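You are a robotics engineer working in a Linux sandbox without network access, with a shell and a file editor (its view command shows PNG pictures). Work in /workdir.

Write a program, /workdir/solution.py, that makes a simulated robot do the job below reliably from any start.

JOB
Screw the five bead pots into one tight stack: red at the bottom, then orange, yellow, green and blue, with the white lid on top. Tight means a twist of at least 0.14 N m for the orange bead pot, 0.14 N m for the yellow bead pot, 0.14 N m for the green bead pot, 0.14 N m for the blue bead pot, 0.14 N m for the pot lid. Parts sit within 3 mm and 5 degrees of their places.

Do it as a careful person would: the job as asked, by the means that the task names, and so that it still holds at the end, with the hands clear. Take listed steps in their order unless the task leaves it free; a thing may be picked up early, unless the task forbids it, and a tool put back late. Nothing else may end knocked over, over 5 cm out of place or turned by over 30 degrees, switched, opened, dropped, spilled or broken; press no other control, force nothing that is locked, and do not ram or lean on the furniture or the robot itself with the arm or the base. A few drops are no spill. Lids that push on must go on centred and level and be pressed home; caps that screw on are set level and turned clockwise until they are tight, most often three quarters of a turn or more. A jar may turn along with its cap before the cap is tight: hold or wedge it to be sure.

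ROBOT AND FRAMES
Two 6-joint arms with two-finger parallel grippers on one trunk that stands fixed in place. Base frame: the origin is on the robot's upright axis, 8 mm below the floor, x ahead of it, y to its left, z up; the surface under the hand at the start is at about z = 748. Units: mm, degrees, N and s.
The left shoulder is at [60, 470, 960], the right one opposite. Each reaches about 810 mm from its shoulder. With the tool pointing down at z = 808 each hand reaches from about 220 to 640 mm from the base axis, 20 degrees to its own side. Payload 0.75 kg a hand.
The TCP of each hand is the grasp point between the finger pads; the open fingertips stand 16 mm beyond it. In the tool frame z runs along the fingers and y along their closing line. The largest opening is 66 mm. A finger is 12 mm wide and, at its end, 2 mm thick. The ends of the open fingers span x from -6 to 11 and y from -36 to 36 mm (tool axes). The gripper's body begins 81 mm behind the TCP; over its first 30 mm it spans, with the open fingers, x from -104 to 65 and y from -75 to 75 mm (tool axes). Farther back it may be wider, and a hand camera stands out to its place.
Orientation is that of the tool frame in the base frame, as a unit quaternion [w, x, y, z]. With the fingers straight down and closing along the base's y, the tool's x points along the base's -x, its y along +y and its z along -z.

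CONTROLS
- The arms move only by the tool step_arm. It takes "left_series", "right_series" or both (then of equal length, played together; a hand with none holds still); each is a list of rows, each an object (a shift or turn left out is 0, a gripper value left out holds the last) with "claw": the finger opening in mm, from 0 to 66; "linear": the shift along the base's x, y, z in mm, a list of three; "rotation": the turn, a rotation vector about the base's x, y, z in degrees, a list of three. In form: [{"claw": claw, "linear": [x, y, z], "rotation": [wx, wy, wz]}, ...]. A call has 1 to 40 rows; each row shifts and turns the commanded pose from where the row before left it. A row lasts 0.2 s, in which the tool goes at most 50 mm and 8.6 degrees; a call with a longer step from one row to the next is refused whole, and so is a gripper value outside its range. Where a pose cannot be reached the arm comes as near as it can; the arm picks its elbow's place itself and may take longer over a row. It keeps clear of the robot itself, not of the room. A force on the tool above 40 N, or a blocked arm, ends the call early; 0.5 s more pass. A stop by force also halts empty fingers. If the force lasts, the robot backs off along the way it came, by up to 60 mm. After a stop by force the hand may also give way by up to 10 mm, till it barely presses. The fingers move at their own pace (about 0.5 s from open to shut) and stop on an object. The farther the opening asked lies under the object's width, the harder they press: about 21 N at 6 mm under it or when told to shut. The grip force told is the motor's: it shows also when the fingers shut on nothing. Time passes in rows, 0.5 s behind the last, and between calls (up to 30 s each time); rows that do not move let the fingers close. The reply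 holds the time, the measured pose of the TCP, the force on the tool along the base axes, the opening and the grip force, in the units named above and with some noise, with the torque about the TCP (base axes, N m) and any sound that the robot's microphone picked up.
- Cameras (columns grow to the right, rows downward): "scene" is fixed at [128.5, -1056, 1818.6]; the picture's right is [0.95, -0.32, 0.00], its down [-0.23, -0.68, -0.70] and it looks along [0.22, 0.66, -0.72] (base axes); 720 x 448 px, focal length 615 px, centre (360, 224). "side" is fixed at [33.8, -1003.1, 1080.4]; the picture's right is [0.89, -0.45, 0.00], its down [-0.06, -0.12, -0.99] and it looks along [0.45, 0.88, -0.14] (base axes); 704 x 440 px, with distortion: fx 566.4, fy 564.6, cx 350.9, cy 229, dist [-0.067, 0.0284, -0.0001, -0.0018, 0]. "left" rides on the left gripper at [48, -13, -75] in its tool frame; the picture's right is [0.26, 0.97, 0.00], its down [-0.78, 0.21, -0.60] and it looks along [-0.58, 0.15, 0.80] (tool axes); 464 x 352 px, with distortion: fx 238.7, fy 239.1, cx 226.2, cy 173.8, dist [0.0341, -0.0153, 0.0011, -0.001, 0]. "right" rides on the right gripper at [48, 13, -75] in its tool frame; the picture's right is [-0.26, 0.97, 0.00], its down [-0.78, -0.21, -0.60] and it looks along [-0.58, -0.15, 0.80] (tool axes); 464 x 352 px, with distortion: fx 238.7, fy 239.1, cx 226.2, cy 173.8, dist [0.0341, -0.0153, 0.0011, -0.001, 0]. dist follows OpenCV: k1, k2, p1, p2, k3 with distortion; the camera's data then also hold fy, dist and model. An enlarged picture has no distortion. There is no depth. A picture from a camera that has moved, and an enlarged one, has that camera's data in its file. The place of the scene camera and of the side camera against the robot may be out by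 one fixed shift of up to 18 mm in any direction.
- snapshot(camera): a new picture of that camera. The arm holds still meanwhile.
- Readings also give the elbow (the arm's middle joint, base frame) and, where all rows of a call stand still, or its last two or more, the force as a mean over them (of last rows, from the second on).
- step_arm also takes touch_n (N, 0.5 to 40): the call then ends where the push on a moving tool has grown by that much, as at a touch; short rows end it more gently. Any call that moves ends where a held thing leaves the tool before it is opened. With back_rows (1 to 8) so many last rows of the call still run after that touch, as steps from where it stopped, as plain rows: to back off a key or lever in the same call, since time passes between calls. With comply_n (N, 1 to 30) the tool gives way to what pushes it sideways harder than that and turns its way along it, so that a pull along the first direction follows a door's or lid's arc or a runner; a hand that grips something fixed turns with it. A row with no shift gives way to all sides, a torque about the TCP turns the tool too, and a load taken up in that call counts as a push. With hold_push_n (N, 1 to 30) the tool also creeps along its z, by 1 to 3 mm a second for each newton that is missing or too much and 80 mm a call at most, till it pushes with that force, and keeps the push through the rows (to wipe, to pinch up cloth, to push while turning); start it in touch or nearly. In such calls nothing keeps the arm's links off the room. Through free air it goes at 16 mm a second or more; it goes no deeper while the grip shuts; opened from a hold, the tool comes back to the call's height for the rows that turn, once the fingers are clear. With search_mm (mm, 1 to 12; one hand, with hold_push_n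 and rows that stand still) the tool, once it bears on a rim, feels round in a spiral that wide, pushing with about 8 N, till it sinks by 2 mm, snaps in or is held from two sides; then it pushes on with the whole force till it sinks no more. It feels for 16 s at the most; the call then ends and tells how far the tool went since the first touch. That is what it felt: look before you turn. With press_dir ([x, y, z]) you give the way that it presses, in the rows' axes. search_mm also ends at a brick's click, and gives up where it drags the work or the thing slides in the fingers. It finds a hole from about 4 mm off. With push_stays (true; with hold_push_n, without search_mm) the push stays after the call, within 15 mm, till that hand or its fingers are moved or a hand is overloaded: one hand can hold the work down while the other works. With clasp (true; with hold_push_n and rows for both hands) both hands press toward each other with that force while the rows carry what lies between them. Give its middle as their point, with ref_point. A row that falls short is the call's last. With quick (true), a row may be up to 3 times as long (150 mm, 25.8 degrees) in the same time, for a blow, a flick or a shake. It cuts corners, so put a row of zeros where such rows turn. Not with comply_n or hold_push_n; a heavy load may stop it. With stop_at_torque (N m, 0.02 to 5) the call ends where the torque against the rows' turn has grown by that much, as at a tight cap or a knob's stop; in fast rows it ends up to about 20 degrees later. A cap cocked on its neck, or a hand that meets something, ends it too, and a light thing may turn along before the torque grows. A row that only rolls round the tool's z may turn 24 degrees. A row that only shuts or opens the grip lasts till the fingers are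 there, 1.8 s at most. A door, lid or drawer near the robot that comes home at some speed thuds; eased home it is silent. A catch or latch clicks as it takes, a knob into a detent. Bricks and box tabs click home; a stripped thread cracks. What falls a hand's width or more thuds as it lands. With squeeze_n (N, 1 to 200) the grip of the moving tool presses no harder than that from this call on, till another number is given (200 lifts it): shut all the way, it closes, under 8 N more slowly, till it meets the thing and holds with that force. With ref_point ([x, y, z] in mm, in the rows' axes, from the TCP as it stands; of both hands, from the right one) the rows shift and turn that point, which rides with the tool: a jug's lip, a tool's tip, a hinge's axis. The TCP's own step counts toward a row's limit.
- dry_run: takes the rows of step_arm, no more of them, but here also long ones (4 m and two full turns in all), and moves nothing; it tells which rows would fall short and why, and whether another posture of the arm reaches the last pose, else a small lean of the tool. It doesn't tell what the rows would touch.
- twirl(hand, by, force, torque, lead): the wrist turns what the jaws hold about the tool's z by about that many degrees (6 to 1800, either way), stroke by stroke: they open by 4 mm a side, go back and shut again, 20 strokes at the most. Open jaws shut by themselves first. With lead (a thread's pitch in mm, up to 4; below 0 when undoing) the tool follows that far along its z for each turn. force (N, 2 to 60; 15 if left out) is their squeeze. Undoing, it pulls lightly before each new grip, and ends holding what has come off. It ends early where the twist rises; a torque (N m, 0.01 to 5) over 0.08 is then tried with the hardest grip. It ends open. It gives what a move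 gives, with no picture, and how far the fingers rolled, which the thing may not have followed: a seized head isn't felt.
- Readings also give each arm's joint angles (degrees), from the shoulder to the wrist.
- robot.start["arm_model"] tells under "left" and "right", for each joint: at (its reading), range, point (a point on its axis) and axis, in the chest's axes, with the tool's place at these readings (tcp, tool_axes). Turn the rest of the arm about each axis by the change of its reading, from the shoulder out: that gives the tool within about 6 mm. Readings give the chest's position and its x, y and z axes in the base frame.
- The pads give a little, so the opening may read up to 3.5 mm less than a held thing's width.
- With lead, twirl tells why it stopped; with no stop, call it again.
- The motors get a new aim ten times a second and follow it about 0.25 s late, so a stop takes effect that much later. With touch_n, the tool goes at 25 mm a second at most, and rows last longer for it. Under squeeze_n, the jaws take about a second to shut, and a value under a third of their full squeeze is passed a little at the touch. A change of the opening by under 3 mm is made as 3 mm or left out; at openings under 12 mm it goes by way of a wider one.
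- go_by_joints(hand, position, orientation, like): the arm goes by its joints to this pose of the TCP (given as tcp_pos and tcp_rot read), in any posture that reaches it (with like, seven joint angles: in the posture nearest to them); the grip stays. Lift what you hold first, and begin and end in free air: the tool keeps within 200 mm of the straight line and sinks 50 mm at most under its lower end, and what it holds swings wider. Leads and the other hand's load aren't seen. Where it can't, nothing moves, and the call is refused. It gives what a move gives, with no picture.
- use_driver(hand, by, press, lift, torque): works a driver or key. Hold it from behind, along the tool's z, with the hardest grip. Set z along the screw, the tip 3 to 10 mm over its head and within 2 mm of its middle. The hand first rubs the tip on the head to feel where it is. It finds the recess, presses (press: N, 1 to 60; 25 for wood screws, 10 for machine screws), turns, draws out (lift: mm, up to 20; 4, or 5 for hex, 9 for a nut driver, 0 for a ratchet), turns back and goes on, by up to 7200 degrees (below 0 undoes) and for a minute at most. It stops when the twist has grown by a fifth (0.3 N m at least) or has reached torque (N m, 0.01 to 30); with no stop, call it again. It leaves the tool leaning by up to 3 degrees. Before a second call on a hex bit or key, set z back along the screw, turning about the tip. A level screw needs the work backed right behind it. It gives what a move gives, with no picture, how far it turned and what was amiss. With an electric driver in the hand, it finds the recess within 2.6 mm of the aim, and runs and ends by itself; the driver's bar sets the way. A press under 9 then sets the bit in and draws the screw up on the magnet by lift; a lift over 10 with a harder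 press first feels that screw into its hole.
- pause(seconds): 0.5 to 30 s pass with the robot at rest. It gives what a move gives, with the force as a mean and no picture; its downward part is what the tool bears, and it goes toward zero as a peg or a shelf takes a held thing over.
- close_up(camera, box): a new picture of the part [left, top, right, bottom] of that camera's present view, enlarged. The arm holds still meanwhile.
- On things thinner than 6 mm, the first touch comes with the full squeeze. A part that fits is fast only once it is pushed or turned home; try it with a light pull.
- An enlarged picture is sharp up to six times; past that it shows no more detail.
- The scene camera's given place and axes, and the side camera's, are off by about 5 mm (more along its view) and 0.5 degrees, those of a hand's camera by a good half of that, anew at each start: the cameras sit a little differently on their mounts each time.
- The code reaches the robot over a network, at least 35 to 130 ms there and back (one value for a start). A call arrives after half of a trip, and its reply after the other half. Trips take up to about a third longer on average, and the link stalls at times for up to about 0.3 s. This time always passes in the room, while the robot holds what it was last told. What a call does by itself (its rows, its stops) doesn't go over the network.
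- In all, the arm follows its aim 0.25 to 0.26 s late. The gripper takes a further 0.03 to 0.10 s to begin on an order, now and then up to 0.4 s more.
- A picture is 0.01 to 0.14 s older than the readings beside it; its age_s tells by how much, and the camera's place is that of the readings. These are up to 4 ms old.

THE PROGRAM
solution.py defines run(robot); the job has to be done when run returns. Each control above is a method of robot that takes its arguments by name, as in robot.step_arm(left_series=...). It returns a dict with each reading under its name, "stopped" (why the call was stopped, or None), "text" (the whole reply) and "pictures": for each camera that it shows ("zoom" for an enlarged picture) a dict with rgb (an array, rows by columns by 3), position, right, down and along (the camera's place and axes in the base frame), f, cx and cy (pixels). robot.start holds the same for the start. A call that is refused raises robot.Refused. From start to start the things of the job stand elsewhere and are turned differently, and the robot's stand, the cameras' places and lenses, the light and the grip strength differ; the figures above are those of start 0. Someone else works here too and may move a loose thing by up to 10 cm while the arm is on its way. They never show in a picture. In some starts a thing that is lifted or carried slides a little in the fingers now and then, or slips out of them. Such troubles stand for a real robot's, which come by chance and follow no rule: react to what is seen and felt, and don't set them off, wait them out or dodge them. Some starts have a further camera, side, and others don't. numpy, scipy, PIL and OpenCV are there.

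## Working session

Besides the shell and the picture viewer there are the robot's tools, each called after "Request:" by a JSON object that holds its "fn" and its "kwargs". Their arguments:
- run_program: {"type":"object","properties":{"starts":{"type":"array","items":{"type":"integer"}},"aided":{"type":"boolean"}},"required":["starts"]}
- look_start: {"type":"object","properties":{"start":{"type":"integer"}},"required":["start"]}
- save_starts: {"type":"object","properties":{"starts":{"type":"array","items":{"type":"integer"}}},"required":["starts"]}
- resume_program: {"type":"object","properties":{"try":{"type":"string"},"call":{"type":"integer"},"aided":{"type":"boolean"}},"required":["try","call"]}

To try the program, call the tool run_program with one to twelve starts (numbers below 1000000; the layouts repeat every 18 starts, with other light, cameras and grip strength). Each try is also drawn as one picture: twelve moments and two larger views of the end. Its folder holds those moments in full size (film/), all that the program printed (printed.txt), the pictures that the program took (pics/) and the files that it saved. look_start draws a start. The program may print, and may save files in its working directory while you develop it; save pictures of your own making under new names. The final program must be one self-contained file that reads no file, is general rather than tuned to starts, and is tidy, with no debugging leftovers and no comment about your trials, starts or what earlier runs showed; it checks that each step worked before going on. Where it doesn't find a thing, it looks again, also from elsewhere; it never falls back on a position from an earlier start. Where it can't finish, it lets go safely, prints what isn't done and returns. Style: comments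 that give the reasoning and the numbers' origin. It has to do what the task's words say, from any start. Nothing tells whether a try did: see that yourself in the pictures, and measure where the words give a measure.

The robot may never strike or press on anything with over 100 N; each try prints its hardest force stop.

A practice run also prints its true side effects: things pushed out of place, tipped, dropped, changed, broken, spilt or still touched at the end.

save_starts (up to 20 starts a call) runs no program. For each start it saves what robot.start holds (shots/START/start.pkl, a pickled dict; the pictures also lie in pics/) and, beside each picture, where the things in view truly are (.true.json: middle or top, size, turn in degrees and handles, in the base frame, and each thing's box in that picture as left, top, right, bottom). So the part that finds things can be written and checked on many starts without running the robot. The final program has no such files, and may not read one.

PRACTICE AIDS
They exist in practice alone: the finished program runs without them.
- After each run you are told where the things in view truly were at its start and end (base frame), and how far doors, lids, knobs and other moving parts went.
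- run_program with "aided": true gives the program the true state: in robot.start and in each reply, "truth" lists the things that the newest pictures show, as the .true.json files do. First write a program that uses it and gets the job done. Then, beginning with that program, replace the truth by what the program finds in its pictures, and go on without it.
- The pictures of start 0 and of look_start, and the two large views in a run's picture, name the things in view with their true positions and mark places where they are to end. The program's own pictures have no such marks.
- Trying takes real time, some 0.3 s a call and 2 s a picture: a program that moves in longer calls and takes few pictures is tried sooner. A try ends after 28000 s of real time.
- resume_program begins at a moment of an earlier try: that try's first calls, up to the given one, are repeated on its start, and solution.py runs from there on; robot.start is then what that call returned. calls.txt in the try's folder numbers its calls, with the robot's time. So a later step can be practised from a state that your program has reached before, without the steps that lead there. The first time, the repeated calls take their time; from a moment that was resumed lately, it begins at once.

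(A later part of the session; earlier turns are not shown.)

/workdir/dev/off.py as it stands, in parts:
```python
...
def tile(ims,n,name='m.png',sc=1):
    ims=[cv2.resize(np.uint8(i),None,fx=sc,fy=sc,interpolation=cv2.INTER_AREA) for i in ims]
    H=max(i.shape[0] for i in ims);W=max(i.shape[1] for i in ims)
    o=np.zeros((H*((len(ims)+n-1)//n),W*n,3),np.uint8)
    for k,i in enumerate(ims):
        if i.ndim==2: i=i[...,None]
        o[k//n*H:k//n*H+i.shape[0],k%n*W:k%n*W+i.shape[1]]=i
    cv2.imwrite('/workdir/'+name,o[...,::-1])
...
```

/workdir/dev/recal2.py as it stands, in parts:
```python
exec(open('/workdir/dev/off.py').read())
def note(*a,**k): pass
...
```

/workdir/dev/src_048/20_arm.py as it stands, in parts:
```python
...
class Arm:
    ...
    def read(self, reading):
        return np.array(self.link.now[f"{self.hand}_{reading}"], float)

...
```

Request:
{"fn": "run_program", "kwargs": {"starts": [54,55,56,57,58,59,60,61,62,63,64,65]}}

```text
start 54: the program ran to its end; ended at 1435 s after 1072 calls; force stops 0; side effects: none; picture: runs/049_start54/film.png
truly, at the start (base frame, mm): red bead pot middle [514.0, 17.0, 773.0], turned -90.0 degrees; orange bead pot middle [553.0, -184.0, 773.0], turned -90.0 degrees; yellow bead pot middle [484.0, 137.0, 773.0], turned -90.0 degrees; green bead pot middle [484.0, -103.0, 773.0], turned -90.0 degrees; blue bead pot middle [555.0, 216.0, 773.0], turned -90.0 degrees; pot lid middle [574.0, -59.0, 762.0], turned -90.0 degrees; brass rod middle [425.0, -868.0, 815.0], turned -91.0 degrees; brass rod middle [424.0, -916.0, 815.0], turned -91.0 degrees; slate foot middle [312.0, -914.0, 769.0], turned -91.0 degrees; rod block middle [424.0, -916.0, 765.0], turned -91.0 degrees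; sun catcher board middle [312.0, -914.0, 752.0], turned -91.0 degrees; brass rod middle [424.0, -964.0, 815.0], turned -91.0 degrees; bead pot board middle [514.0, 17.0, 752.0], turned -90.0 degrees
truly, at the end (base frame, mm): red bead pot middle [330.0, -15.0, 765.0], turned 29.0 degrees; orange bead pot middle [330.0, -15.0, 793.0], turned 52.0 degrees; yellow bead pot middle [330.0, -15.0, 821.0], turned 46.0 degrees; green bead pot middle [330.0, -15.0, 849.0], turned 117.0 degrees; blue bead pot middle [330.0, -15.0, 877.0], turned 73.0 degrees; pot lid middle [330.0, -15.0, 895.0], turned -164.0 degrees
The stack is complete and tight.

start 55: the program ran to its end; ended at 1270 s after 985 calls; force stops 0; side effects: none; picture: runs/049_start55/film.png
truly, at the start (base frame, mm): red bead pot middle [509.0, 25.0, 767.0], turned -88.0 degrees; orange bead pot middle [557.0, -173.0, 767.0], turned -88.0 degrees; yellow bead pot middle [475.0, 144.0, 767.0], turned -88.0 degrees; green bead pot middle [484.0, -96.0, 767.0], turned -88.0 degrees; blue bead pot middle [542.0, 226.0, 767.0], turned -88.0 degrees; pot lid middle [572.0, -48.0, 756.0], turned -88.0 degrees; bead pot board middle [509.0, 25.0, 746.0], turned -88.0 degrees
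truly, at the end (base frame, mm): red bead pot middle [322.0, -7.0, 759.0], turned 80.0 degrees; orange bead pot middle [322.0, -7.0, 787.0], turned 103.0 degrees; yellow bead pot middle [322.0, -7.0, 815.0], turned 69.0 degrees; green bead pot middle [322.0, -7.0, 843.0], turned 153.0 degrees; blue bead pot middle [322.0, -7.0, 871.0], turned 126.0 degrees; pot lid middle [322.0, -7.0, 889.0], turned -167.0 degrees
The stack is complete and tight.

start 56: the program ran to its end; ended at 1306 s after 991 calls; force stops 0; side effects: none; picture: runs/049_start56/film.png
truly, at the start (base frame, mm): red bead pot middle [516.0, 19.0, 770.0], turned -93.0 degrees; orange bead pot middle [544.0, -183.0, 770.0], turned -93.0 degrees; yellow bead pot middle [493.0, 141.0, 770.0], turned -93.0 degrees; green bead pot middle [479.0, -99.0, 770.0], turned -93.0 degrees; blue bead pot middle [567.0, 217.0, 770.0], turned -93.0 degrees; pot lid middle [571.0, -59.0, 759.0], turned -93.0 degrees; brass rod middle [437.0, -876.0, 812.0], turned -90.0 degrees; brass rod middle [437.0, -924.0, 812.0], turned -90.0 degrees; slate foot middle [325.0, -924.0, 766.0], turned -90.0 degrees; rod block middle [437.0, -924.0, 762.0], turned -90.0 degrees; brass rod middle [437.0, -972.0, 812.0], turned -90.0 degrees; sun catcher board middle [325.0, -924.0, 749.0], turned -90.0 degrees; top rail middle [225.0, -923.0, 768.0], turned -90.0 degrees; rail rest middle [225.0, -923.0, 758.0], turned -90.0 degrees; bead pot board middle [516.0, 19.0, 749.0], turned -93.0 degrees
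truly, at the end (base frame, mm): red bead pot middle [314.0, 2.0, 762.0], turned 76.0 degrees; orange bead pot middle [314.0, 2.0, 790.0], turned 99.0 degrees; yellow bead pot middle [314.0, 2.0, 818.0], turned 77.0 degrees; green bead pot middle [314.0, 2.0, 846.0], turned 138.0 degrees; blue bead pot middle [314.0, 2.0, 874.0], turned 96.0 degrees; pot lid middle [314.0, 2.0, 892.0], turned -162.0 degrees
The stack is complete and tight.

start 57: the program ran to its end; ended at 1302 s after 1013 calls; force stops 0; side effects: none; picture: runs/049_start57/film.png
truly, at the start (base frame, mm): red bead pot middle [521.0, -4.0, 774.0], turned -94.0 degrees; orange bead pot middle [547.0, -206.0, 774.0], turned -94.0 degrees; yellow bead pot middle [500.0, 118.0, 774.0], turned -94.0 degrees; green bead pot middle [483.0, -121.0, 774.0], turned -94.0 degrees; blue bead pot middle [575.0, 193.0, 774.0], turned -94.0 degrees; pot lid middle [575.0, -83.0, 763.0], turned -94.0 degrees; bead pot board middle [521.0, -4.0, 753.0], turned -94.0 degrees
truly, at the end (base frame, mm): red bead pot middle [327.0, 1.0, 766.0], turned 77.0 degrees; orange bead pot middle [327.0, 1.0, 794.0], turned 102.0 degrees; yellow bead pot middle [327.0, 1.0, 822.0], turned 70.0 degrees; green bead pot middle [327.0, 1.0, 850.0], turned 171.0 degrees; blue bead pot middle [327.0, 1.0, 878.0], turned 136.0 degrees; pot lid middle [327.0, 1.0, 896.0], turned -159.0 degrees
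The stack is complete and tight.

start 58: the program ran to its end; ended at 1434 s after 1081 calls; force stops 0; side effects: none; picture: runs/049_start58/film.png
truly, at the start (base frame, mm): red bead pot middle [514.0, 25.0, 774.0], turned -85.0 degrees; orange bead pot middle [570.0, -171.0, 774.0], turned -85.0 degrees; yellow bead pot middle [474.0, 142.0, 774.0], turned -85.0 degrees; green bead pot middle [494.0, -97.0, 774.0], turned -85.0 degrees; blue bead pot middle [538.0, 227.0, 774.0], turned -85.0 degrees; pot lid middle [580.0, -45.0, 764.0], turned -85.0 degrees; bead pot board middle [514.0, 25.0, 754.0], turned -85.0 degrees
truly, at the end (base frame, mm): red bead pot middle [316.0, -2.0, 766.0], turned 86.0 degrees; orange bead pot middle [316.0, -2.0, 795.0], turned 111.0 degrees; yellow bead pot middle [316.0, -2.0, 823.0], turned 80.0 degrees; green bead pot middle [316.0, -2.0, 851.0], turned 153.0 degrees; blue bead pot middle [316.0, -2.0, 879.0], turned 130.0 degrees; pot lid middle [316.0, -2.0, 897.0], turned -179.0 degrees
Trying again: the fingers missed the blue pot.
The stack is complete and tight.

start 59: the program ran to its end; ended at 1477 s after 1081 calls; force stops 0; side effects: none; picture: runs/049_start59/film.png
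truly, at the start (base frame, mm): red bead pot middle [536.0, -22.0, 759.0], turned -91.0 degrees; orange bead pot middle [572.0, -222.0, 759.0], turned -91.0 degrees; yellow bead pot middle [508.0, 99.0, 759.0], turned -91.0 degrees; green bead pot middle [503.0, -141.0, 759.0], turned -91.0 degrees; blue bead pot middle [579.0, 177.0, 759.0], turned -91.0 degrees; pot lid middle [594.0, -98.0, 748.0], turned -91.0 degrees; brass rod middle [394.0, -906.0, 801.0], turned -94.0 degrees; brass rod middle [391.0, -954.0, 801.0], turned -94.0 degrees; rod block middle [391.0, -954.0, 751.0], turned -94.0 degrees; brass rod middle [388.0, -1002.0, 801.0], turned -94.0 degrees; sun catcher board middle [279.0, -946.0, 738.0], turned -94.0 degrees; bead pot board middle [536.0, -22.0, 738.0], turned -91.0 degrees
truly, at the end (base frame, mm): red bead pot middle [320.0, 14.0, 751.0], turned 93.0 degrees; orange bead pot middle [320.0, 14.0, 779.0], turned 87.0 degrees; yellow bead pot middle [320.0, 14.0, 807.0], turned 64.0 degrees; green bead pot middle [320.0, 14.0, 835.0], turned 130.0 degrees; blue bead pot middle [320.0, 14.0, 863.0], turned 117.0 degrees; pot lid middle [320.0, 14.0, 881.0], turned -162.0 degrees
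Trying again: the right arm: stopped in row 8 (right hand): the held thing left the tool; the commanded pose is now the measured one.
The stack is complete and tight.

start 60: the program ran to its end; ended at 1283 s after 982 calls; force stops 0; side effects: none; picture: runs/049_start60/film.png
truly, at the start (base frame, mm): red bead pot middle [523.0, 2.0, 761.0], turned -86.0 degrees; orange bead pot middle [578.0, -195.0, 761.0], turned -86.0 degrees; yellow bead pot middle [485.0, 119.0, 761.0], turned -86.0 degrees; green bead pot middle [502.0, -120.0, 761.0], turned -86.0 degrees; blue bead pot middle [549.0, 204.0, 761.0], turned -86.0 degrees; pot lid middle [589.0, -69.0, 750.0], turned -86.0 degrees; brass rod middle [460.0, -865.0, 804.0], turned -89.0 degrees; brass rod middle [461.0, -913.0, 804.0], turned -89.0 degrees; slate foot middle [349.0, -915.0, 757.0], turned -89.0 degrees; sun catcher board middle [349.0, -915.0, 740.0], turned -89.0 degrees; rod block middle [461.0, -913.0, 753.0], turned -89.0 degrees; top rail middle [249.0, -917.0, 759.0], turned -89.0 degrees; rail rest middle [249.0, -917.0, 749.0], turned -89.0 degrees; brass rod middle [462.0, -961.0, 804.0], turned -89.0 degrees; bead pot board middle [523.0, 2.0, 740.0], turned -86.0 degrees
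truly, at the end (base frame, mm): red bead pot middle [313.0, -7.0, 753.0], turned 62.0 degrees; orange bead pot middle [313.0, -7.0, 781.0], turned 85.0 degrees; yellow bead pot middle [313.0, -7.0, 809.0], turned 87.0 degrees; green bead pot middle [313.0, -7.0, 838.0], turned 155.0 degrees; blue bead pot middle [313.0, -7.0, 866.0], turned 136.0 degrees; pot lid middle [313.0, -7.0, 883.0], turned -153.0 degrees
The stack is complete and tight.

start 61: the program ran to its end; ended at 1276 s after 968 calls; force stops 0; side effects: none; picture: runs/049_start61/film.png
truly, at the start (base frame, mm): red bead pot middle [504.0, 18.0, 764.0], turned -85.0 degrees; orange bead pot middle [563.0, -177.0, 764.0], turned -85.0 degrees; yellow bead pot middle [463.0, 135.0, 764.0], turned -85.0 degrees; green bead pot middle [486.0, -104.0, 764.0], turned -85.0 degrees; blue bead pot middle [525.0, 221.0, 764.0], turned -85.0 degrees; pot lid middle [571.0, -51.0, 753.0], turned -85.0 degrees; bead pot board middle [504.0, 18.0, 743.0], turned -85.0 degrees
truly, at the end (base frame, mm): red bead pot middle [323.0, -11.0, 756.0], turned 98.0 degrees; orange bead pot middle [323.0, -11.0, 784.0], turned 124.0 degrees; yellow bead pot middle [323.0, -11.0, 812.0], turned 106.0 degrees; green bead pot middle [323.0, -11.0, 841.0], turned 167.0 degrees; blue bead pot middle [323.0, -11.0, 869.0], turned 124.0 degrees; pot lid middle [323.0, -11.0, 886.0], turned -151.0 degrees
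The stack is complete and tight.

start 62: the program ran to its end; ended at 1468 s after 1124 calls; force stops 0; side effects: none; picture: runs/049_start62/film.png
truly, at the start (base frame, mm): red bead pot middle [524.0, 18.0, 759.0], turned -89.0 degrees; orange bead pot middle [568.0, -181.0, 759.0], turned -89.0 degrees; yellow bead pot middle [491.0, 137.0, 759.0], turned -89.0 degrees; green bead pot middle [497.0, -103.0, 759.0], turned -89.0 degrees; blue bead pot middle [560.0, 218.0, 759.0], turned -89.0 degrees; pot lid middle [586.0, -56.0, 748.0], turned -89.0 degrees; brass rod middle [448.0, -866.0, 801.0], turned -89.0 degrees; brass rod middle [449.0, -914.0, 801.0], turned -89.0 degrees; slate foot middle [337.0, -916.0, 755.0], turned -89.0 degrees; rod block middle [449.0, -914.0, 751.0], turned -89.0 degrees; sun catcher board middle [337.0, -916.0, 738.0], turned -89.0 degrees; brass rod middle [450.0, -962.0, 801.0], turned -89.0 degrees; bead pot board middle [524.0, 18.0, 738.0], turned -89.0 degrees
truly, at the end (base frame, mm): red bead pot middle [332.0, 4.0, 751.0], turned 61.0 degrees; orange bead pot middle [332.0, 4.0, 779.0], turned 77.0 degrees; yellow bead pot middle [332.0, 4.0, 807.0], turned 52.0 degrees; green bead pot middle [332.0, 4.0, 835.0], turned 166.0 degrees; blue bead pot middle [332.0, 4.0, 864.0], turned 142.0 degrees; pot lid middle [332.0, 4.0, 881.0], turned -143.0 degrees
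Trying again: the right arm: stopped in row 6 (right hand): the held thing left the tool; the commanded pose is now the measured one.
The stack is complete and tight.

start 63: the program ran to its end; ended at 1261 s after 947 calls; force stops 0; side effects: none; picture: runs/049_start63/film.png
truly, at the start (base frame, mm): red bead pot middle [500.0, 7.0, 759.0], turned -95.0 degrees; orange bead pot middle [521.0, -196.0, 759.0], turned -95.0 degrees; yellow bead pot middle [481.0, 129.0, 759.0], turned -95.0 degrees; green bead pot middle [459.0, -110.0, 759.0], turned -95.0 degrees; blue bead pot middle [558.0, 202.0, 759.0], turned -95.0 degrees; pot lid middle [553.0, -74.0, 748.0], turned -95.0 degrees; bead pot board middle [500.0, 7.0, 738.0], turned -95.0 degrees
truly, at the end (base frame, mm): red bead pot middle [338.0, -1.0, 751.0], turned 63.0 degrees; orange bead pot middle [338.0, -1.0, 779.0], turned 85.0 degrees; yellow bead pot middle [338.0, -1.0, 808.0], turned 62.0 degrees; green bead pot middle [338.0, -1.0, 836.0], turned 115.0 degrees; blue bead pot middle [338.0, -1.0, 864.0], turned 133.0 degrees; pot lid middle [338.0, -1.0, 881.0], turned -169.0 degrees
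The stack is complete and tight.

start 64: the program ran to its end; ended at 1324 s after 1019 calls; force stops 0; side effects: none; picture: runs/049_start64/film.png
truly, at the start (base frame, mm): red bead pot middle [510.0, 38.0, 758.0], turned -88.0 degrees; orange bead pot middle [556.0, -161.0, 758.0], turned -88.0 degrees; yellow bead pot middle [477.0, 157.0, 758.0], turned -88.0 degrees; green bead pot middle [484.0, -83.0, 758.0], turned -88.0 degrees; blue bead pot middle [544.0, 239.0, 758.0], turned -88.0 degrees; pot lid middle [573.0, -35.0, 747.0], turned -88.0 degrees; brass rod middle [431.0, -860.0, 800.0], turned -90.0 degrees; brass rod middle [432.0, -908.0, 800.0], turned -90.0 degrees; bead pot board middle [510.0, 38.0, 737.0], turned -88.0 degrees; slate foot middle [320.0, -908.0, 754.0], turned -90.0 degrees; rod block middle [432.0, -908.0, 750.0], turned -90.0 degrees; brass rod middle [432.0, -956.0, 800.0], turned -90.0 degrees; sun catcher board middle [320.0, -908.0, 737.0], turned -90.0 degrees
truly, at the end (base frame, mm): red bead pot middle [313.0, -11.0, 750.0], turned 79.0 degrees; orange bead pot middle [313.0, -11.0, 778.0], turned 113.0 degrees; yellow bead pot middle [313.0, -11.0, 806.0], turned 92.0 degrees; green bead pot middle [313.0, -11.0, 834.0], turned 166.0 degrees; blue bead pot middle [313.0, -11.0, 863.0], turned 149.0 degrees; pot lid middle [313.0, -11.0, 880.0], turned -161.0 degrees
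The stack is complete and tight.

start 65: the program ran to its end; ended at 1413 s after 1075 calls; force stops 0; side effects: none; picture: runs/049_start65/film.png
truly, at the start (base frame, mm): red bead pot middle [525.0, 28.0, 762.0], turned -87.0 degrees; orange bead pot middle [576.0, -170.0, 762.0], turned -87.0 degrees; yellow bead pot middle [489.0, 146.0, 762.0], turned -87.0 degrees; green bead pot middle [501.0, -94.0, 762.0], turned -87.0 degrees; blue bead pot middle [554.0, 229.0, 762.0], turned -87.0 degrees; pot lid middle [589.0, -44.0, 751.0], turned -87.0 degrees; brass rod middle [475.0, -831.0, 805.0], turned -87.0 degrees; brass rod middle [477.0, -879.0, 805.0], turned -87.0 degrees; slate foot middle [366.0, -884.0, 758.0], turned -87.0 degrees; sun catcher board middle [366.0, -884.0, 741.0], turned -87.0 degrees; rod block middle [477.0, -879.0, 754.0], turned -87.0 degrees; top rail middle [266.0, -888.0, 760.0], turned -87.0 degrees; brass rod middle [480.0, -927.0, 805.0], turned -87.0 degrees; rail rest middle [266.0, -888.0, 750.0], turned -87.0 degrees; bead pot board middle [525.0, 28.0, 741.0], turned -87.0 degrees
truly, at the end (base frame, mm): red bead pot middle [328.0, -16.0, 754.0], turned 173.0 degrees; orange bead pot middle [328.0, -16.0, 782.0], turned -164.0 degrees; yellow bead pot middle [328.0, -16.0, 810.0], turned 163.0 degrees; green bead pot middle [328.0, -16.0, 839.0], turned -180.0 degrees; blue bead pot middle [328.0, -16.0, 867.0], turned 146.0 degrees; pot lid middle [328.0, -16.0, 884.0], turned -150.0 degrees
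The stack is complete and tight.
```

View /workdir/runs/049_start58/film.png

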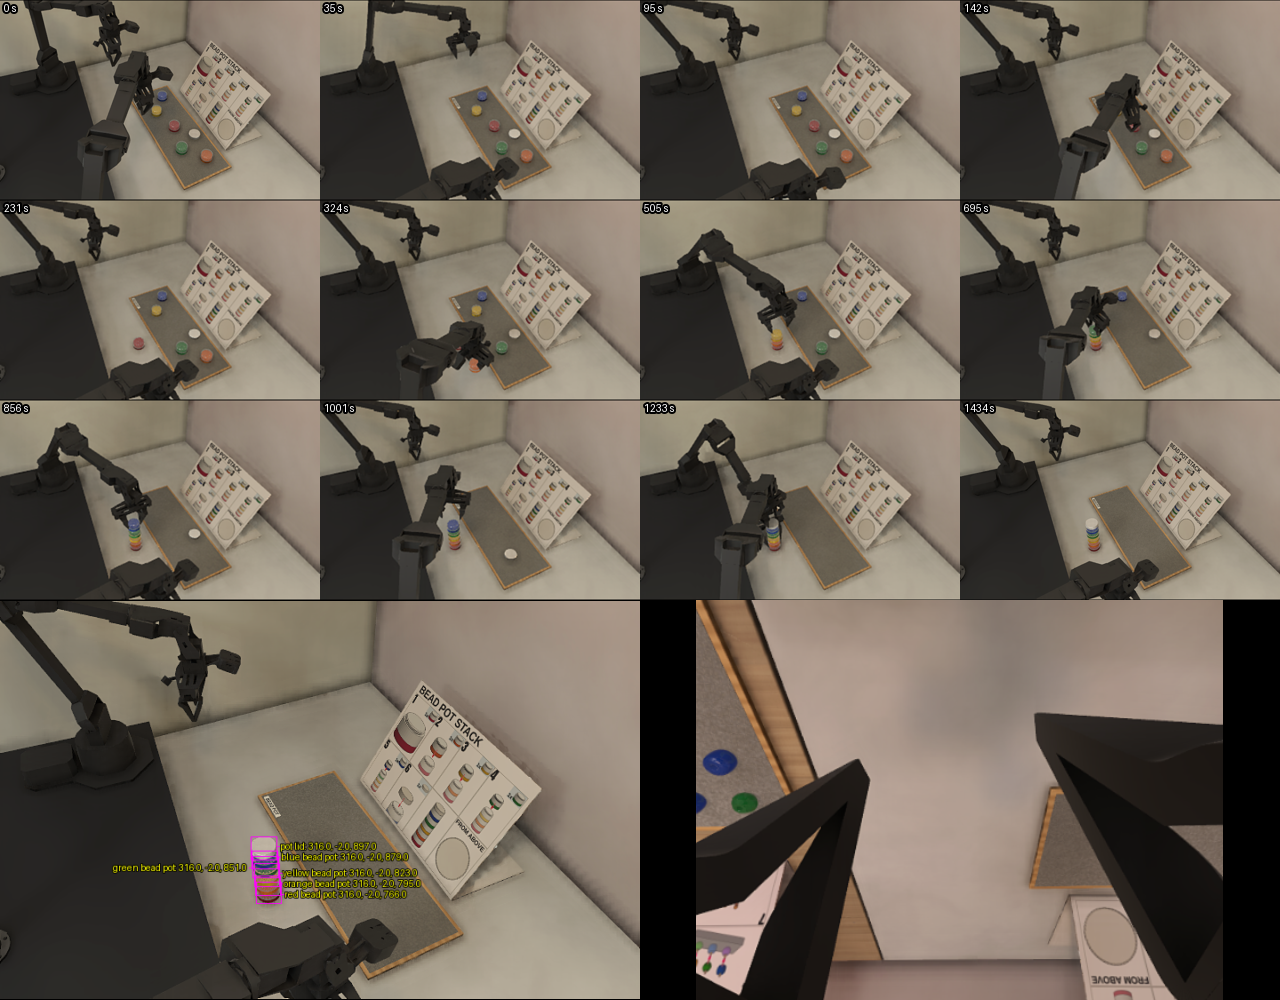

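View /workdir/runs/049_start62/film.png

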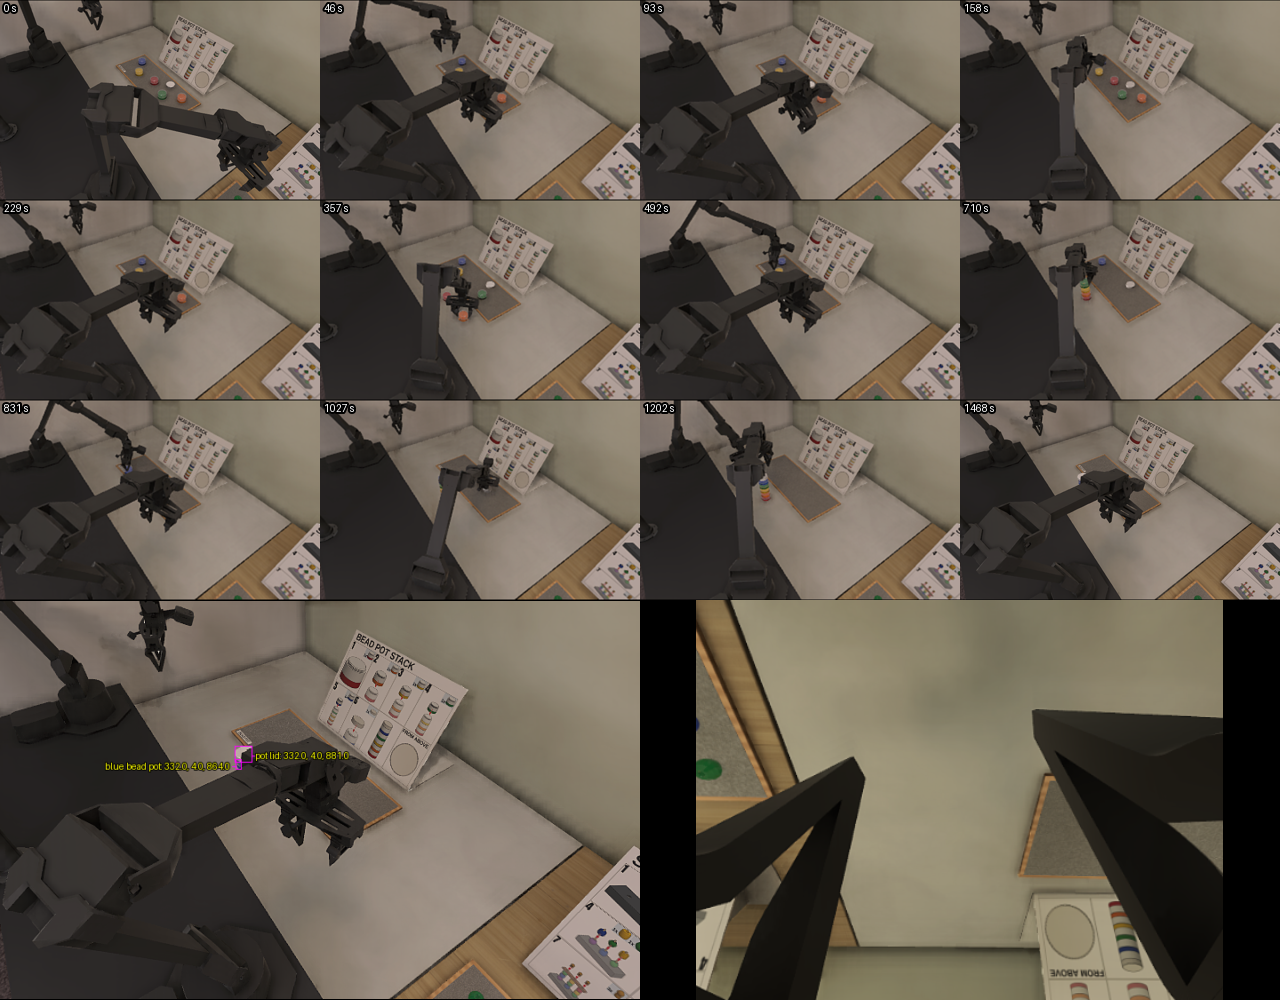

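```bash
cd /workdir; for s in 58 59 62; do ls runs/049_start$s; grep -n -i -E 'stop|left the|thud|crack' runs/049_start$s/calls.txt | head -5; ls runs/049_start$s/pics/*.png | wc -l; done; ls runs/049_start58/pics | grep png | tr '\n' ' '
```

```text
calls.txt
film
film.png
pics
printed.txt
solution.py
87
calls.txt
film
film.png
pics
printed.txt
solution.py
84
calls.txt
film
film.png
pics
printed.txt
solution.py
91
000_left.png 000_right.png 000_scene.png 000_side.png 030_zoom.png 035_left.png 039_left.png 043_left.png 048_left.png 052_left.png 055_left.png 059_left.png 063_left.png 093_zoom.png 098_right.png 102_right.png 105_right.png 1079_zoom.png 1106_zoom.png 110_right.png 1128_zoom.png 1136_zoom.png 114_right.png 117_right.png 121_right.png 124_right.png 133_zoom.png 157_zoom.png 178_zoom.png 186_zoom.png 205_zoom.png 224_zoom.png 231_zoom.png 246_zoom.png 253_zoom.png 260_zoom.png 269_zoom.png 281_zoom.png 282_zoom.png 330_zoom.png 340_zoom.png 347_zoom.png 362_zoom.png 368_zoom.png 378_zoom.png 386_zoom.png 396_zoom.png 397_zoom.png 451_zoom.png 461_zoom.png 468_zoom.png 493_zoom.png 499_zoom.png 510_zoom.png 519_zoom.png 536_zoom.png 537_zoom.png 585_zoom.png 594_zoom.png 601_zoom.png 622_zoom.png 629_zoom.png 630_left.png 636_left.png 641_zoom.png 655_zoom.png 661_zoom.png 671_zoom.png 679_zoom.png 690_zoom.png 691_zoom.png 732_zoom.png 742_zoom.png 758_zoom.png 776_zoom.png 783_zoom.png 797_zoom.png 803_zoom.png 810_zoom.png 819_zoom.png 832_zoom.png 833_zoom.png 841_zoom.png 852_zoom.png 857_zoom.png 866_zoom.png 935_zoom.png 
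```

```bash
cd /workdir && cat > dev/pics.py <<'EOF'
exec(open('/workdir/dev/off.py').read())
ims=[]
for arg in sys.argv[3:]:
    run,a,b=arg.split(':');d=f'/workdir/runs/{run}/pics/'
    for f in sorted([f for f in os.listdir(d) if f.endswith('png')],key=lambda f:int(f.split('_')[0])):
        if int(a)<=int(f.split('_')[0])<=int(b):
            im=cv2.resize(cv2.imread(d+f)[...,::-1],(464,352));cv2.putText(im,run[9:]+' '+f[:-4],(4,30),0,1,(255,255,0),2);ims.append(im)
tile(ims,int(sys.argv[1]),sc=float(sys.argv[2]))
EOF
python3 dev/pics.py 8 0.45 049_start58:622:655 049_start59:740:830 049_start62:730:860
```

```text
(no output)
```

View /workdir/m.png

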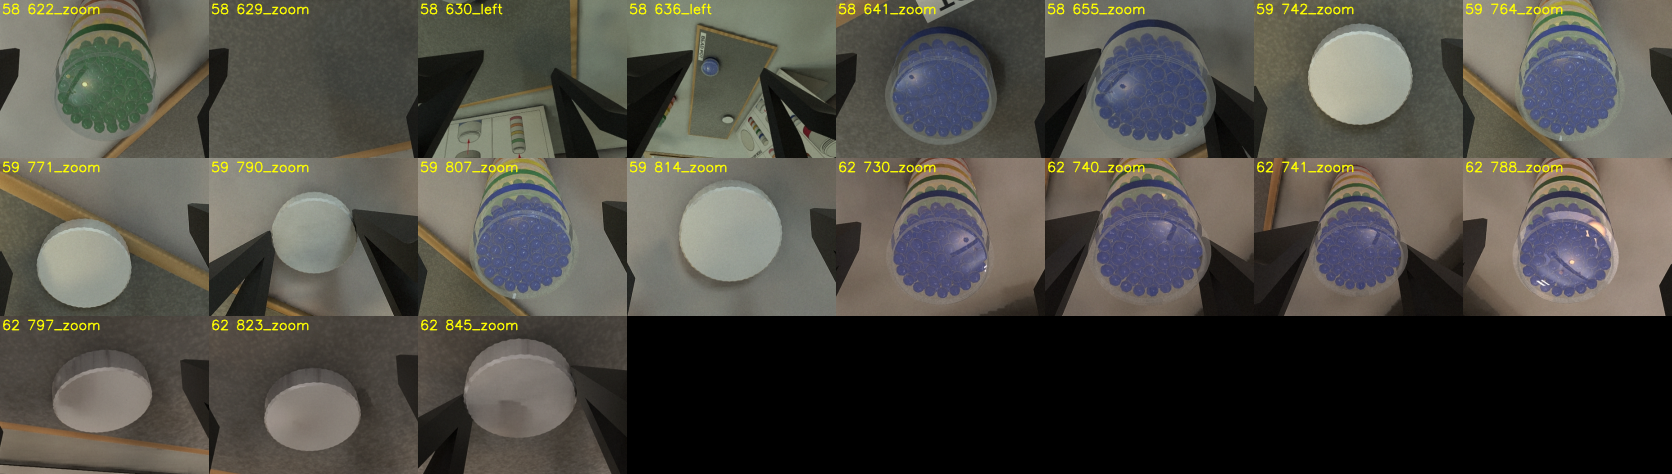

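```bash
cd /workdir && python3 dev/pics.py 6 0.55 049_start58:594:636 && cp solution.py dev/solution_049.py
```

```text
(no output)
```

View /workdir/m.png

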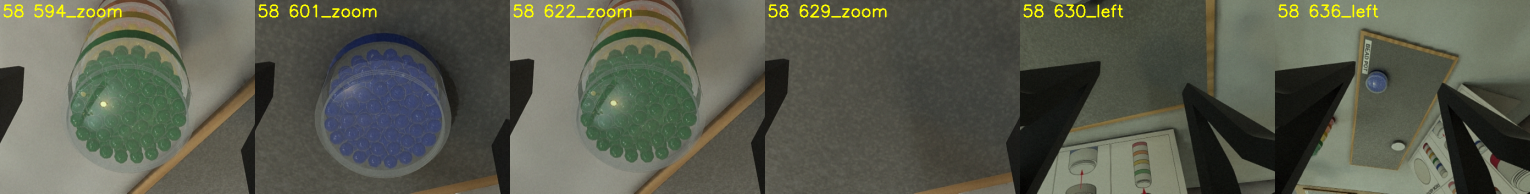

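Request:
{"fn": "run_program", "kwargs": {"starts": [66,67,68,69,70,71,1001,20002,300003,41234,555555,987654]}}

```text
start 66: the program ran to its end; ended at 1943 s after 1494 calls; force stops 0; side effects: none; picture: runs/050_start66/film.png
truly, at the start (base frame, mm): red bead pot middle [517.0, 10.0, 762.0], turned -87.0 degrees; orange bead pot middle [567.0, -188.0, 762.0], turned -87.0 degrees; yellow bead pot middle [480.0, 128.0, 762.0], turned -87.0 degrees; green bead pot middle [493.0, -112.0, 762.0], turned -87.0 degrees; blue bead pot middle [546.0, 212.0, 762.0], turned -87.0 degrees; pot lid middle [581.0, -62.0, 752.0], turned -87.0 degrees; bead pot board middle [517.0, 10.0, 742.0], turned -87.0 degrees
truly, at the end (base frame, mm): red bead pot middle [324.0, -31.0, 754.0], turned 151.0 degrees; orange bead pot middle [324.0, -31.0, 783.0], turned -122.0 degrees; yellow bead pot middle [324.0, -31.0, 811.0], turned -167.0 degrees; green bead pot middle [324.0, -31.0, 839.0], turned -129.0 degrees; blue bead pot middle [324.0, -31.0, 867.0], turned 143.0 degrees; pot lid middle [324.0, -31.0, 885.0], turned -145.0 degrees
Trying again: the stack does not stand.
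Trying again: the stack does not stand.
The yellow pot is centred but does not feel snug; the last tightening will test it.
The stack is complete and tight.

start 67: the program ran to its end; ended at 1446 s after 1129 calls; force stops 0; side effects: none; picture: runs/050_start67/film.png
truly, at the start (base frame, mm): red bead pot middle [505.0, 42.0, 769.0], turned -87.0 degrees; orange bead pot middle [555.0, -156.0, 769.0], turned -87.0 degrees; yellow bead pot middle [469.0, 160.0, 769.0], turned -87.0 degrees; green bead pot middle [481.0, -80.0, 769.0], turned -87.0 degrees; blue bead pot middle [535.0, 243.0, 769.0], turned -87.0 degrees; pot lid middle [568.0, -30.0, 758.0], turned -87.0 degrees; bead pot board middle [505.0, 42.0, 748.0], turned -87.0 degrees
truly, at the end (base frame, mm): red bead pot middle [325.0, -9.0, 761.0], turned -78.0 degrees; orange bead pot middle [325.0, -9.0, 789.0], turned -61.0 degrees; yellow bead pot middle [325.0, -9.0, 818.0], turned -86.0 degrees; green bead pot middle [325.0, -9.0, 846.0], turned -86.0 degrees; blue bead pot middle [325.0, -9.0, 874.0], turned -160.0 degrees; pot lid middle [325.0, -9.0, 891.0], turned -154.0 degrees
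The stack is complete and tight.

start 68: the program ran to its end; ended at 1516 s after 1199 calls; force stops 0; side effects: none; picture: runs/050_start68/film.png
truly, at the start (base frame, mm): red bead pot middle [541.0, -11.0, 767.0], turned -90.0 degrees; orange bead pot middle [580.0, -211.0, 767.0], turned -90.0 degrees; yellow bead pot middle [511.0, 109.0, 767.0], turned -90.0 degrees; green bead pot middle [511.0, -131.0, 767.0], turned -90.0 degrees; blue bead pot middle [581.0, 189.0, 767.0], turned -90.0 degrees; pot lid middle [601.0, -86.0, 756.0], turned -90.0 degrees; brass rod middle [447.0, -868.0, 809.0], turned -90.0 degrees; brass rod middle [447.0, -916.0, 809.0], turned -90.0 degrees; slate foot middle [335.0, -915.0, 763.0], turned -90.0 degrees; sun catcher board middle [335.0, -915.0, 746.0], turned -90.0 degrees; rod block middle [447.0, -916.0, 759.0], turned -90.0 degrees; top rail middle [235.0, -915.0, 765.0], turned -90.0 degrees; brass rod middle [447.0, -964.0, 809.0], turned -90.0 degrees; rail rest middle [235.0, -915.0, 755.0], turned -90.0 degrees
truly, at the end (base frame, mm): red bead pot middle [326.0, -6.0, 759.0], turned 71.0 degrees; orange bead pot middle [326.0, -6.0, 787.0], turned 68.0 degrees; yellow bead pot middle [326.0, -6.0, 815.0], turned 34.0 degrees; green bead pot middle [326.0, -6.0, 843.0], turned 142.0 degrees; blue bead pot middle [326.0, -6.0, 871.0], turned 112.0 degrees; pot lid middle [326.0, -6.0, 889.0], turned -160.0 degrees
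The stack is complete and tight.

start 69: the program ran to its end; ended at 1368 s after 1070 calls; force stops 0; side effects: none; picture: runs/050_start69/film.png
truly, at the start (base frame, mm): red bead pot middle [507.0, 30.0, 761.0], turned -86.0 degrees; orange bead pot middle [562.0, -166.0, 761.0], turned -86.0 degrees; yellow bead pot middle [469.0, 148.0, 761.0], turned -86.0 degrees; green bead pot middle [486.0, -91.0, 761.0], turned -86.0 degrees; blue bead pot middle [533.0, 233.0, 761.0], turned -86.0 degrees; pot lid middle [573.0, -40.0, 750.0], turned -86.0 degrees; bead pot board middle [507.0, 30.0, 740.0], turned -86.0 degrees
truly, at the end (base frame, mm): red bead pot middle [307.0, -22.0, 753.0], turned 22.0 degrees; orange bead pot middle [307.0, -22.0, 781.0], turned 45.0 degrees; yellow bead pot middle [307.0, -22.0, 809.0], turned 33.0 degrees; green bead pot middle [307.0, -22.0, 838.0], turned 90.0 degrees; blue bead pot middle [307.0, -22.0, 866.0], turned 66.0 degrees; pot lid middle [307.0, -22.0, 883.0], turned 142.0 degrees
The stack is complete and tight.

start 70: the program ran to its end; ended at 1335 s after 1033 calls; force stops 0; side effects: none; picture: runs/050_start70/film.png
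truly, at the start (base frame, mm): red bead pot middle [519.0, -18.0, 767.0], turned -90.0 degrees; orange bead pot middle [558.0, -218.0, 767.0], turned -90.0 degrees; yellow bead pot middle [490.0, 102.0, 767.0], turned -90.0 degrees; green bead pot middle [489.0, -138.0, 767.0], turned -90.0 degrees; blue bead pot middle [560.0, 182.0, 767.0], turned -90.0 degrees; pot lid middle [579.0, -93.0, 756.0], turned -90.0 degrees; bead pot board middle [519.0, -18.0, 746.0], turned -90.0 degrees
truly, at the end (base frame, mm): red bead pot middle [311.0, 2.0, 759.0], turned 50.0 degrees; orange bead pot middle [311.0, 2.0, 787.0], turned 51.0 degrees; yellow bead pot middle [311.0, 2.0, 815.0], turned 23.0 degrees; green bead pot middle [311.0, 2.0, 843.0], turned 164.0 degrees; blue bead pot middle [311.0, 2.0, 871.0], turned 145.0 degrees; pot lid middle [311.0, 2.0, 889.0], turned -150.0 degrees
The stack is complete and tight.

start 71: the program ran to its end; ended at 1338 s after 1019 calls; force stops 0; side effects: none; picture: runs/050_start71/film.png
truly, at the start (base frame, mm): red bead pot middle [520.0, 26.0, 768.0], turned -87.0 degrees; orange bead pot middle [569.0, -172.0, 768.0], turned -87.0 degrees; yellow bead pot middle [485.0, 144.0, 768.0], turned -87.0 degrees; green bead pot middle [496.0, -95.0, 768.0], turned -87.0 degrees; blue bead pot middle [551.0, 227.0, 768.0], turned -87.0 degrees; pot lid middle [584.0, -46.0, 757.0], turned -87.0 degrees; brass rod middle [433.0, -872.0, 810.0], turned -91.0 degrees; brass rod middle [432.0, -920.0, 810.0], turned -91.0 degrees; slate foot middle [320.0, -919.0, 764.0], turned -91.0 degrees; rod block middle [432.0, -920.0, 760.0], turned -91.0 degrees; sun catcher board middle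 [320.0, -919.0, 747.0], turned -91.0 degrees; brass rod middle [431.0, -968.0, 810.0], turned -91.0 degrees; bead pot board middle [520.0, 26.0, 747.0], turned -87.0 degrees
truly, at the end (base frame, mm): red bead pot middle [315.0, 2.0, 760.0], turned 74.0 degrees; orange bead pot middle [315.0, 2.0, 788.0], turned 97.0 degrees; yellow bead pot middle [315.0, 2.0, 816.0], turned 80.0 degrees; green bead pot middle [315.0, 2.0, 844.0], turned 154.0 degrees; blue bead pot middle [315.0, 2.0, 873.0], turned 109.0 degrees; pot lid middle [315.0, 2.0, 890.0], turned -162.0 degrees
The stack is complete and tight.

start 1001: the program ran to its end; ended at 1504 s after 1163 calls; force stops 0; side effects: none; picture: runs/050_start1001/film.png
truly, at the start (base frame, mm): red bead pot middle [525.0, 28.0, 762.0], turned -87.0 degrees; orange bead pot middle [576.0, -170.0, 762.0], turned -87.0 degrees; yellow bead pot middle [489.0, 146.0, 762.0], turned -87.0 degrees; green bead pot middle [501.0, -94.0, 762.0], turned -87.0 degrees; blue bead pot middle [554.0, 229.0, 762.0], turned -87.0 degrees; pot lid middle [589.0, -44.0, 751.0], turned -87.0 degrees; bead pot board middle [525.0, 28.0, 741.0], turned -87.0 degrees
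truly, at the end (base frame, mm): red bead pot middle [336.0, -3.0, 754.0], turned 170.0 degrees; orange bead pot middle [336.0, -3.0, 782.0], turned -162.0 degrees; yellow bead pot middle [336.0, -3.0, 810.0], turned 172.0 degrees; green bead pot middle [336.0, -3.0, 839.0], turned 173.0 degrees; blue bead pot middle [336.0, -3.0, 867.0], turned 128.0 degrees; pot lid middle [336.0, -3.0, 884.0], turned -37.0 degrees
Trying again: the right arm: stopped in row 10 (right hand): the held thing left the tool; the commanded pose is now the measured one.
The stack is complete and tight.

start 20002: the program ran to its end; ended at 1319 s after 1023 calls; force stops 0; side effects: none; picture: runs/050_start20002/film.png
truly, at the start (base frame, mm): red bead pot middle [514.0, 25.0, 774.0], turned -85.0 degrees; orange bead pot middle [570.0, -171.0, 774.0], turned -85.0 degrees; yellow bead pot middle [474.0, 142.0, 774.0], turned -85.0 degrees; green bead pot middle [494.0, -97.0, 774.0], turned -85.0 degrees; blue bead pot middle [537.0, 228.0, 774.0], turned -85.0 degrees; pot lid middle [580.0, -45.0, 764.0], turned -85.0 degrees; brass rod middle [492.0, -830.0, 817.0], turned -86.0 degrees; brass rod middle [495.0, -878.0, 817.0], turned -86.0 degrees; slate foot middle [383.0, -885.0, 771.0], turned -86.0 degrees; sun catcher board middle [383.0, -885.0, 754.0], turned -86.0 degrees; top rail middle [283.0, -891.0, 773.0], turned -86.0 degrees; rod block middle [495.0, -878.0, 767.0], turned -86.0 degrees; rail rest middle [283.0, -891.0, 763.0], turned -86.0 degrees; brass rod middle [498.0, -925.0, 817.0], turned -86.0 degrees; bead pot board middle [514.0, 25.0, 754.0], turned -85.0 degrees
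truly, at the end (base frame, mm): red bead pot middle [326.0, -2.0, 766.0], turned 112.0 degrees; orange bead pot middle [326.0, -2.0, 795.0], turned 136.0 degrees; yellow bead pot middle [326.0, -2.0, 823.0], turned 105.0 degrees; green bead pot middle [326.0, -2.0, 851.0], turned 169.0 degrees; blue bead pot middle [326.0, -2.0, 879.0], turned 149.0 degrees; pot lid middle [326.0, -2.0, 897.0], turned -151.0 degrees
The stack is complete and tight.

start 300003: the program ran to its end; ended at 1388 s after 1009 calls; force stops 0; side effects: none; picture: runs/050_start300003/film.png
truly, at the start (base frame, mm): red bead pot middle [507.0, 30.0, 761.0], turned -86.0 degrees; orange bead pot middle [562.0, -166.0, 761.0], turned -86.0 degrees; yellow bead pot middle [469.0, 148.0, 761.0], turned -86.0 degrees; green bead pot middle [486.0, -91.0, 761.0], turned -86.0 degrees; blue bead pot middle [533.0, 233.0, 761.0], turned -86.0 degrees; pot lid middle [573.0, -40.0, 750.0], turned -86.0 degrees; bead pot board middle [507.0, 30.0, 740.0], turned -86.0 degrees
truly, at the end (base frame, mm): red bead pot middle [315.0, -11.0, 753.0], turned 23.0 degrees; orange bead pot middle [315.0, -11.0, 781.0], turned 46.0 degrees; yellow bead pot middle [315.0, -11.0, 809.0], turned 25.0 degrees; green bead pot middle [315.0, -11.0, 838.0], turned 54.0 degrees; blue bead pot middle [315.0, -11.0, 866.0], turned 46.0 degrees; pot lid middle [315.0, -11.0, 883.0], turned -162.0 degrees
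Trying again: the fingers missed the green pot.
The stack is complete and tight.

start 41234: the program ran to its end; ended at 1453 s after 1104 calls; force stops 0; side effects: none; picture: runs/050_start41234/film.png
truly, at the start (base frame, mm): red bead pot middle [541.0, -11.0, 767.0], turned -90.0 degrees; orange bead pot middle [581.0, -211.0, 767.0], turned -90.0 degrees; yellow bead pot middle [511.0, 109.0, 767.0], turned -90.0 degrees; green bead pot middle [511.0, -131.0, 767.0], turned -90.0 degrees; blue bead pot middle [581.0, 189.0, 767.0], turned -90.0 degrees; pot lid middle [601.0, -86.0, 756.0], turned -90.0 degrees; brass rod middle [447.0, -916.0, 809.0], turned -90.0 degrees; slate foot middle [335.0, -915.0, 763.0], turned -90.0 degrees; sun catcher board middle [335.0, -915.0, 746.0], turned -90.0 degrees; rod block middle [447.0, -916.0, 759.0], turned -90.0 degrees; rail rest middle [235.0, -915.0, 755.0], turned -90.0 degrees; brass rod middle [447.0, -964.0, 809.0], turned -90.0 degrees; bead pot board middle [541.0, -11.0, 746.0], turned -90.0 degrees
truly, at the end (base frame, mm): red bead pot middle [329.0, -9.0, 759.0], turned 78.0 degrees; orange bead pot middle [329.0, -9.0, 787.0], turned 76.0 degrees; yellow bead pot middle [329.0, -9.0, 815.0], turned 75.0 degrees; green bead pot middle [329.0, -9.0, 843.0], turned 152.0 degrees; blue bead pot middle [329.0, -9.0, 871.0], turned 106.0 degrees; pot lid middle [329.0, -9.0, 889.0], turned 173.0 degrees
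The stack is complete and tight.

start 555555: the program ran to its end; ended at 1401 s after 1079 calls; force stops 0; side effects: none; picture: runs/050_start555555/film.png
truly, at the start (base frame, mm): red bead pot middle [521.0, -3.0, 774.0], turned -94.0 degrees; orange bead pot middle [547.0, -206.0, 774.0], turned -94.0 degrees; yellow bead pot middle [500.0, 119.0, 774.0], turned -94.0 degrees; green bead pot middle [483.0, -121.0, 774.0], turned -94.0 degrees; blue bead pot middle [575.0, 193.0, 774.0], turned -94.0 degrees; pot lid middle [576.0, -82.0, 763.0], turned -94.0 degrees; bead pot board middle [521.0, -3.0, 753.0], turned -94.0 degrees
truly, at the end (base frame, mm): red bead pot middle [333.0, 0.0, 766.0], turned 80.0 degrees; orange bead pot middle [333.0, 0.0, 794.0], turned 106.0 degrees; yellow bead pot middle [333.0, 0.0, 822.0], turned 83.0 degrees; green bead pot middle [333.0, 0.0, 850.0], turned 143.0 degrees; blue bead pot middle [333.0, 0.0, 878.0], turned 114.0 degrees; pot lid middle [333.0, 0.0, 896.0], turned -63.0 degrees
Trying again: the right arm: stopped in row 9 (right hand): the held thing left the tool; the commanded pose is now the measured one.
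The stack is complete and tight.

start 987654: the program ran to its end; ended at 1926 s after 1508 calls; force stops 0; side effects: none; picture: runs/050_start987654/film.png
truly, at the start (base frame, mm): red bead pot middle [517.0, 10.0, 762.0], turned -87.0 degrees; orange bead pot middle [567.0, -188.0, 762.0], turned -87.0 degrees; yellow bead pot middle [480.0, 128.0, 762.0], turned -87.0 degrees; green bead pot middle [493.0, -112.0, 762.0], turned -87.0 degrees; blue bead pot middle [546.0, 212.0, 762.0], turned -87.0 degrees; pot lid middle [581.0, -62.0, 752.0], turned -87.0 degrees; brass rod middle [462.0, -849.0, 805.0], turned -88.0 degrees; brass rod middle [464.0, -897.0, 805.0], turned -88.0 degrees; slate foot middle [352.0, -901.0, 759.0], turned -88.0 degrees; sun catcher board middle [352.0, -901.0, 742.0], turned -88.0 degrees; rod block middle [464.0, -897.0, 755.0], turned -88.0 degrees; top rail middle [252.0, -905.0, 761.0], turned -88.0 degrees; brass rod middle [466.0, -944.0, 805.0], turned -88.0 degrees; rail rest middle [252.0, -905.0, 751.0], turned -88.0 degrees; bead pot board middle [517.0, 10.0, 742.0], turned -87.0 degrees
truly, at the end (base frame, mm): red bead pot middle [320.0, -14.0, 754.0], turned -151.0 degrees; orange bead pot middle [320.0, -14.0, 783.0], turned -124.0 degrees; yellow bead pot middle [320.0, -14.0, 811.0], turned 149.0 degrees; green bead pot middle [320.0, -14.0, 839.0], turned -153.0 degrees; blue bead pot middle [320.0, -14.0, 867.0], turned -144.0 degrees; pot lid middle [320.0, -14.0, 885.0], turned 156.0 degrees
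The stack is complete and tight.
```

```bash
cd /workdir; python3 dev/pics.py 10 0.36 050_start66:130:720
```

```text
(no output)
```

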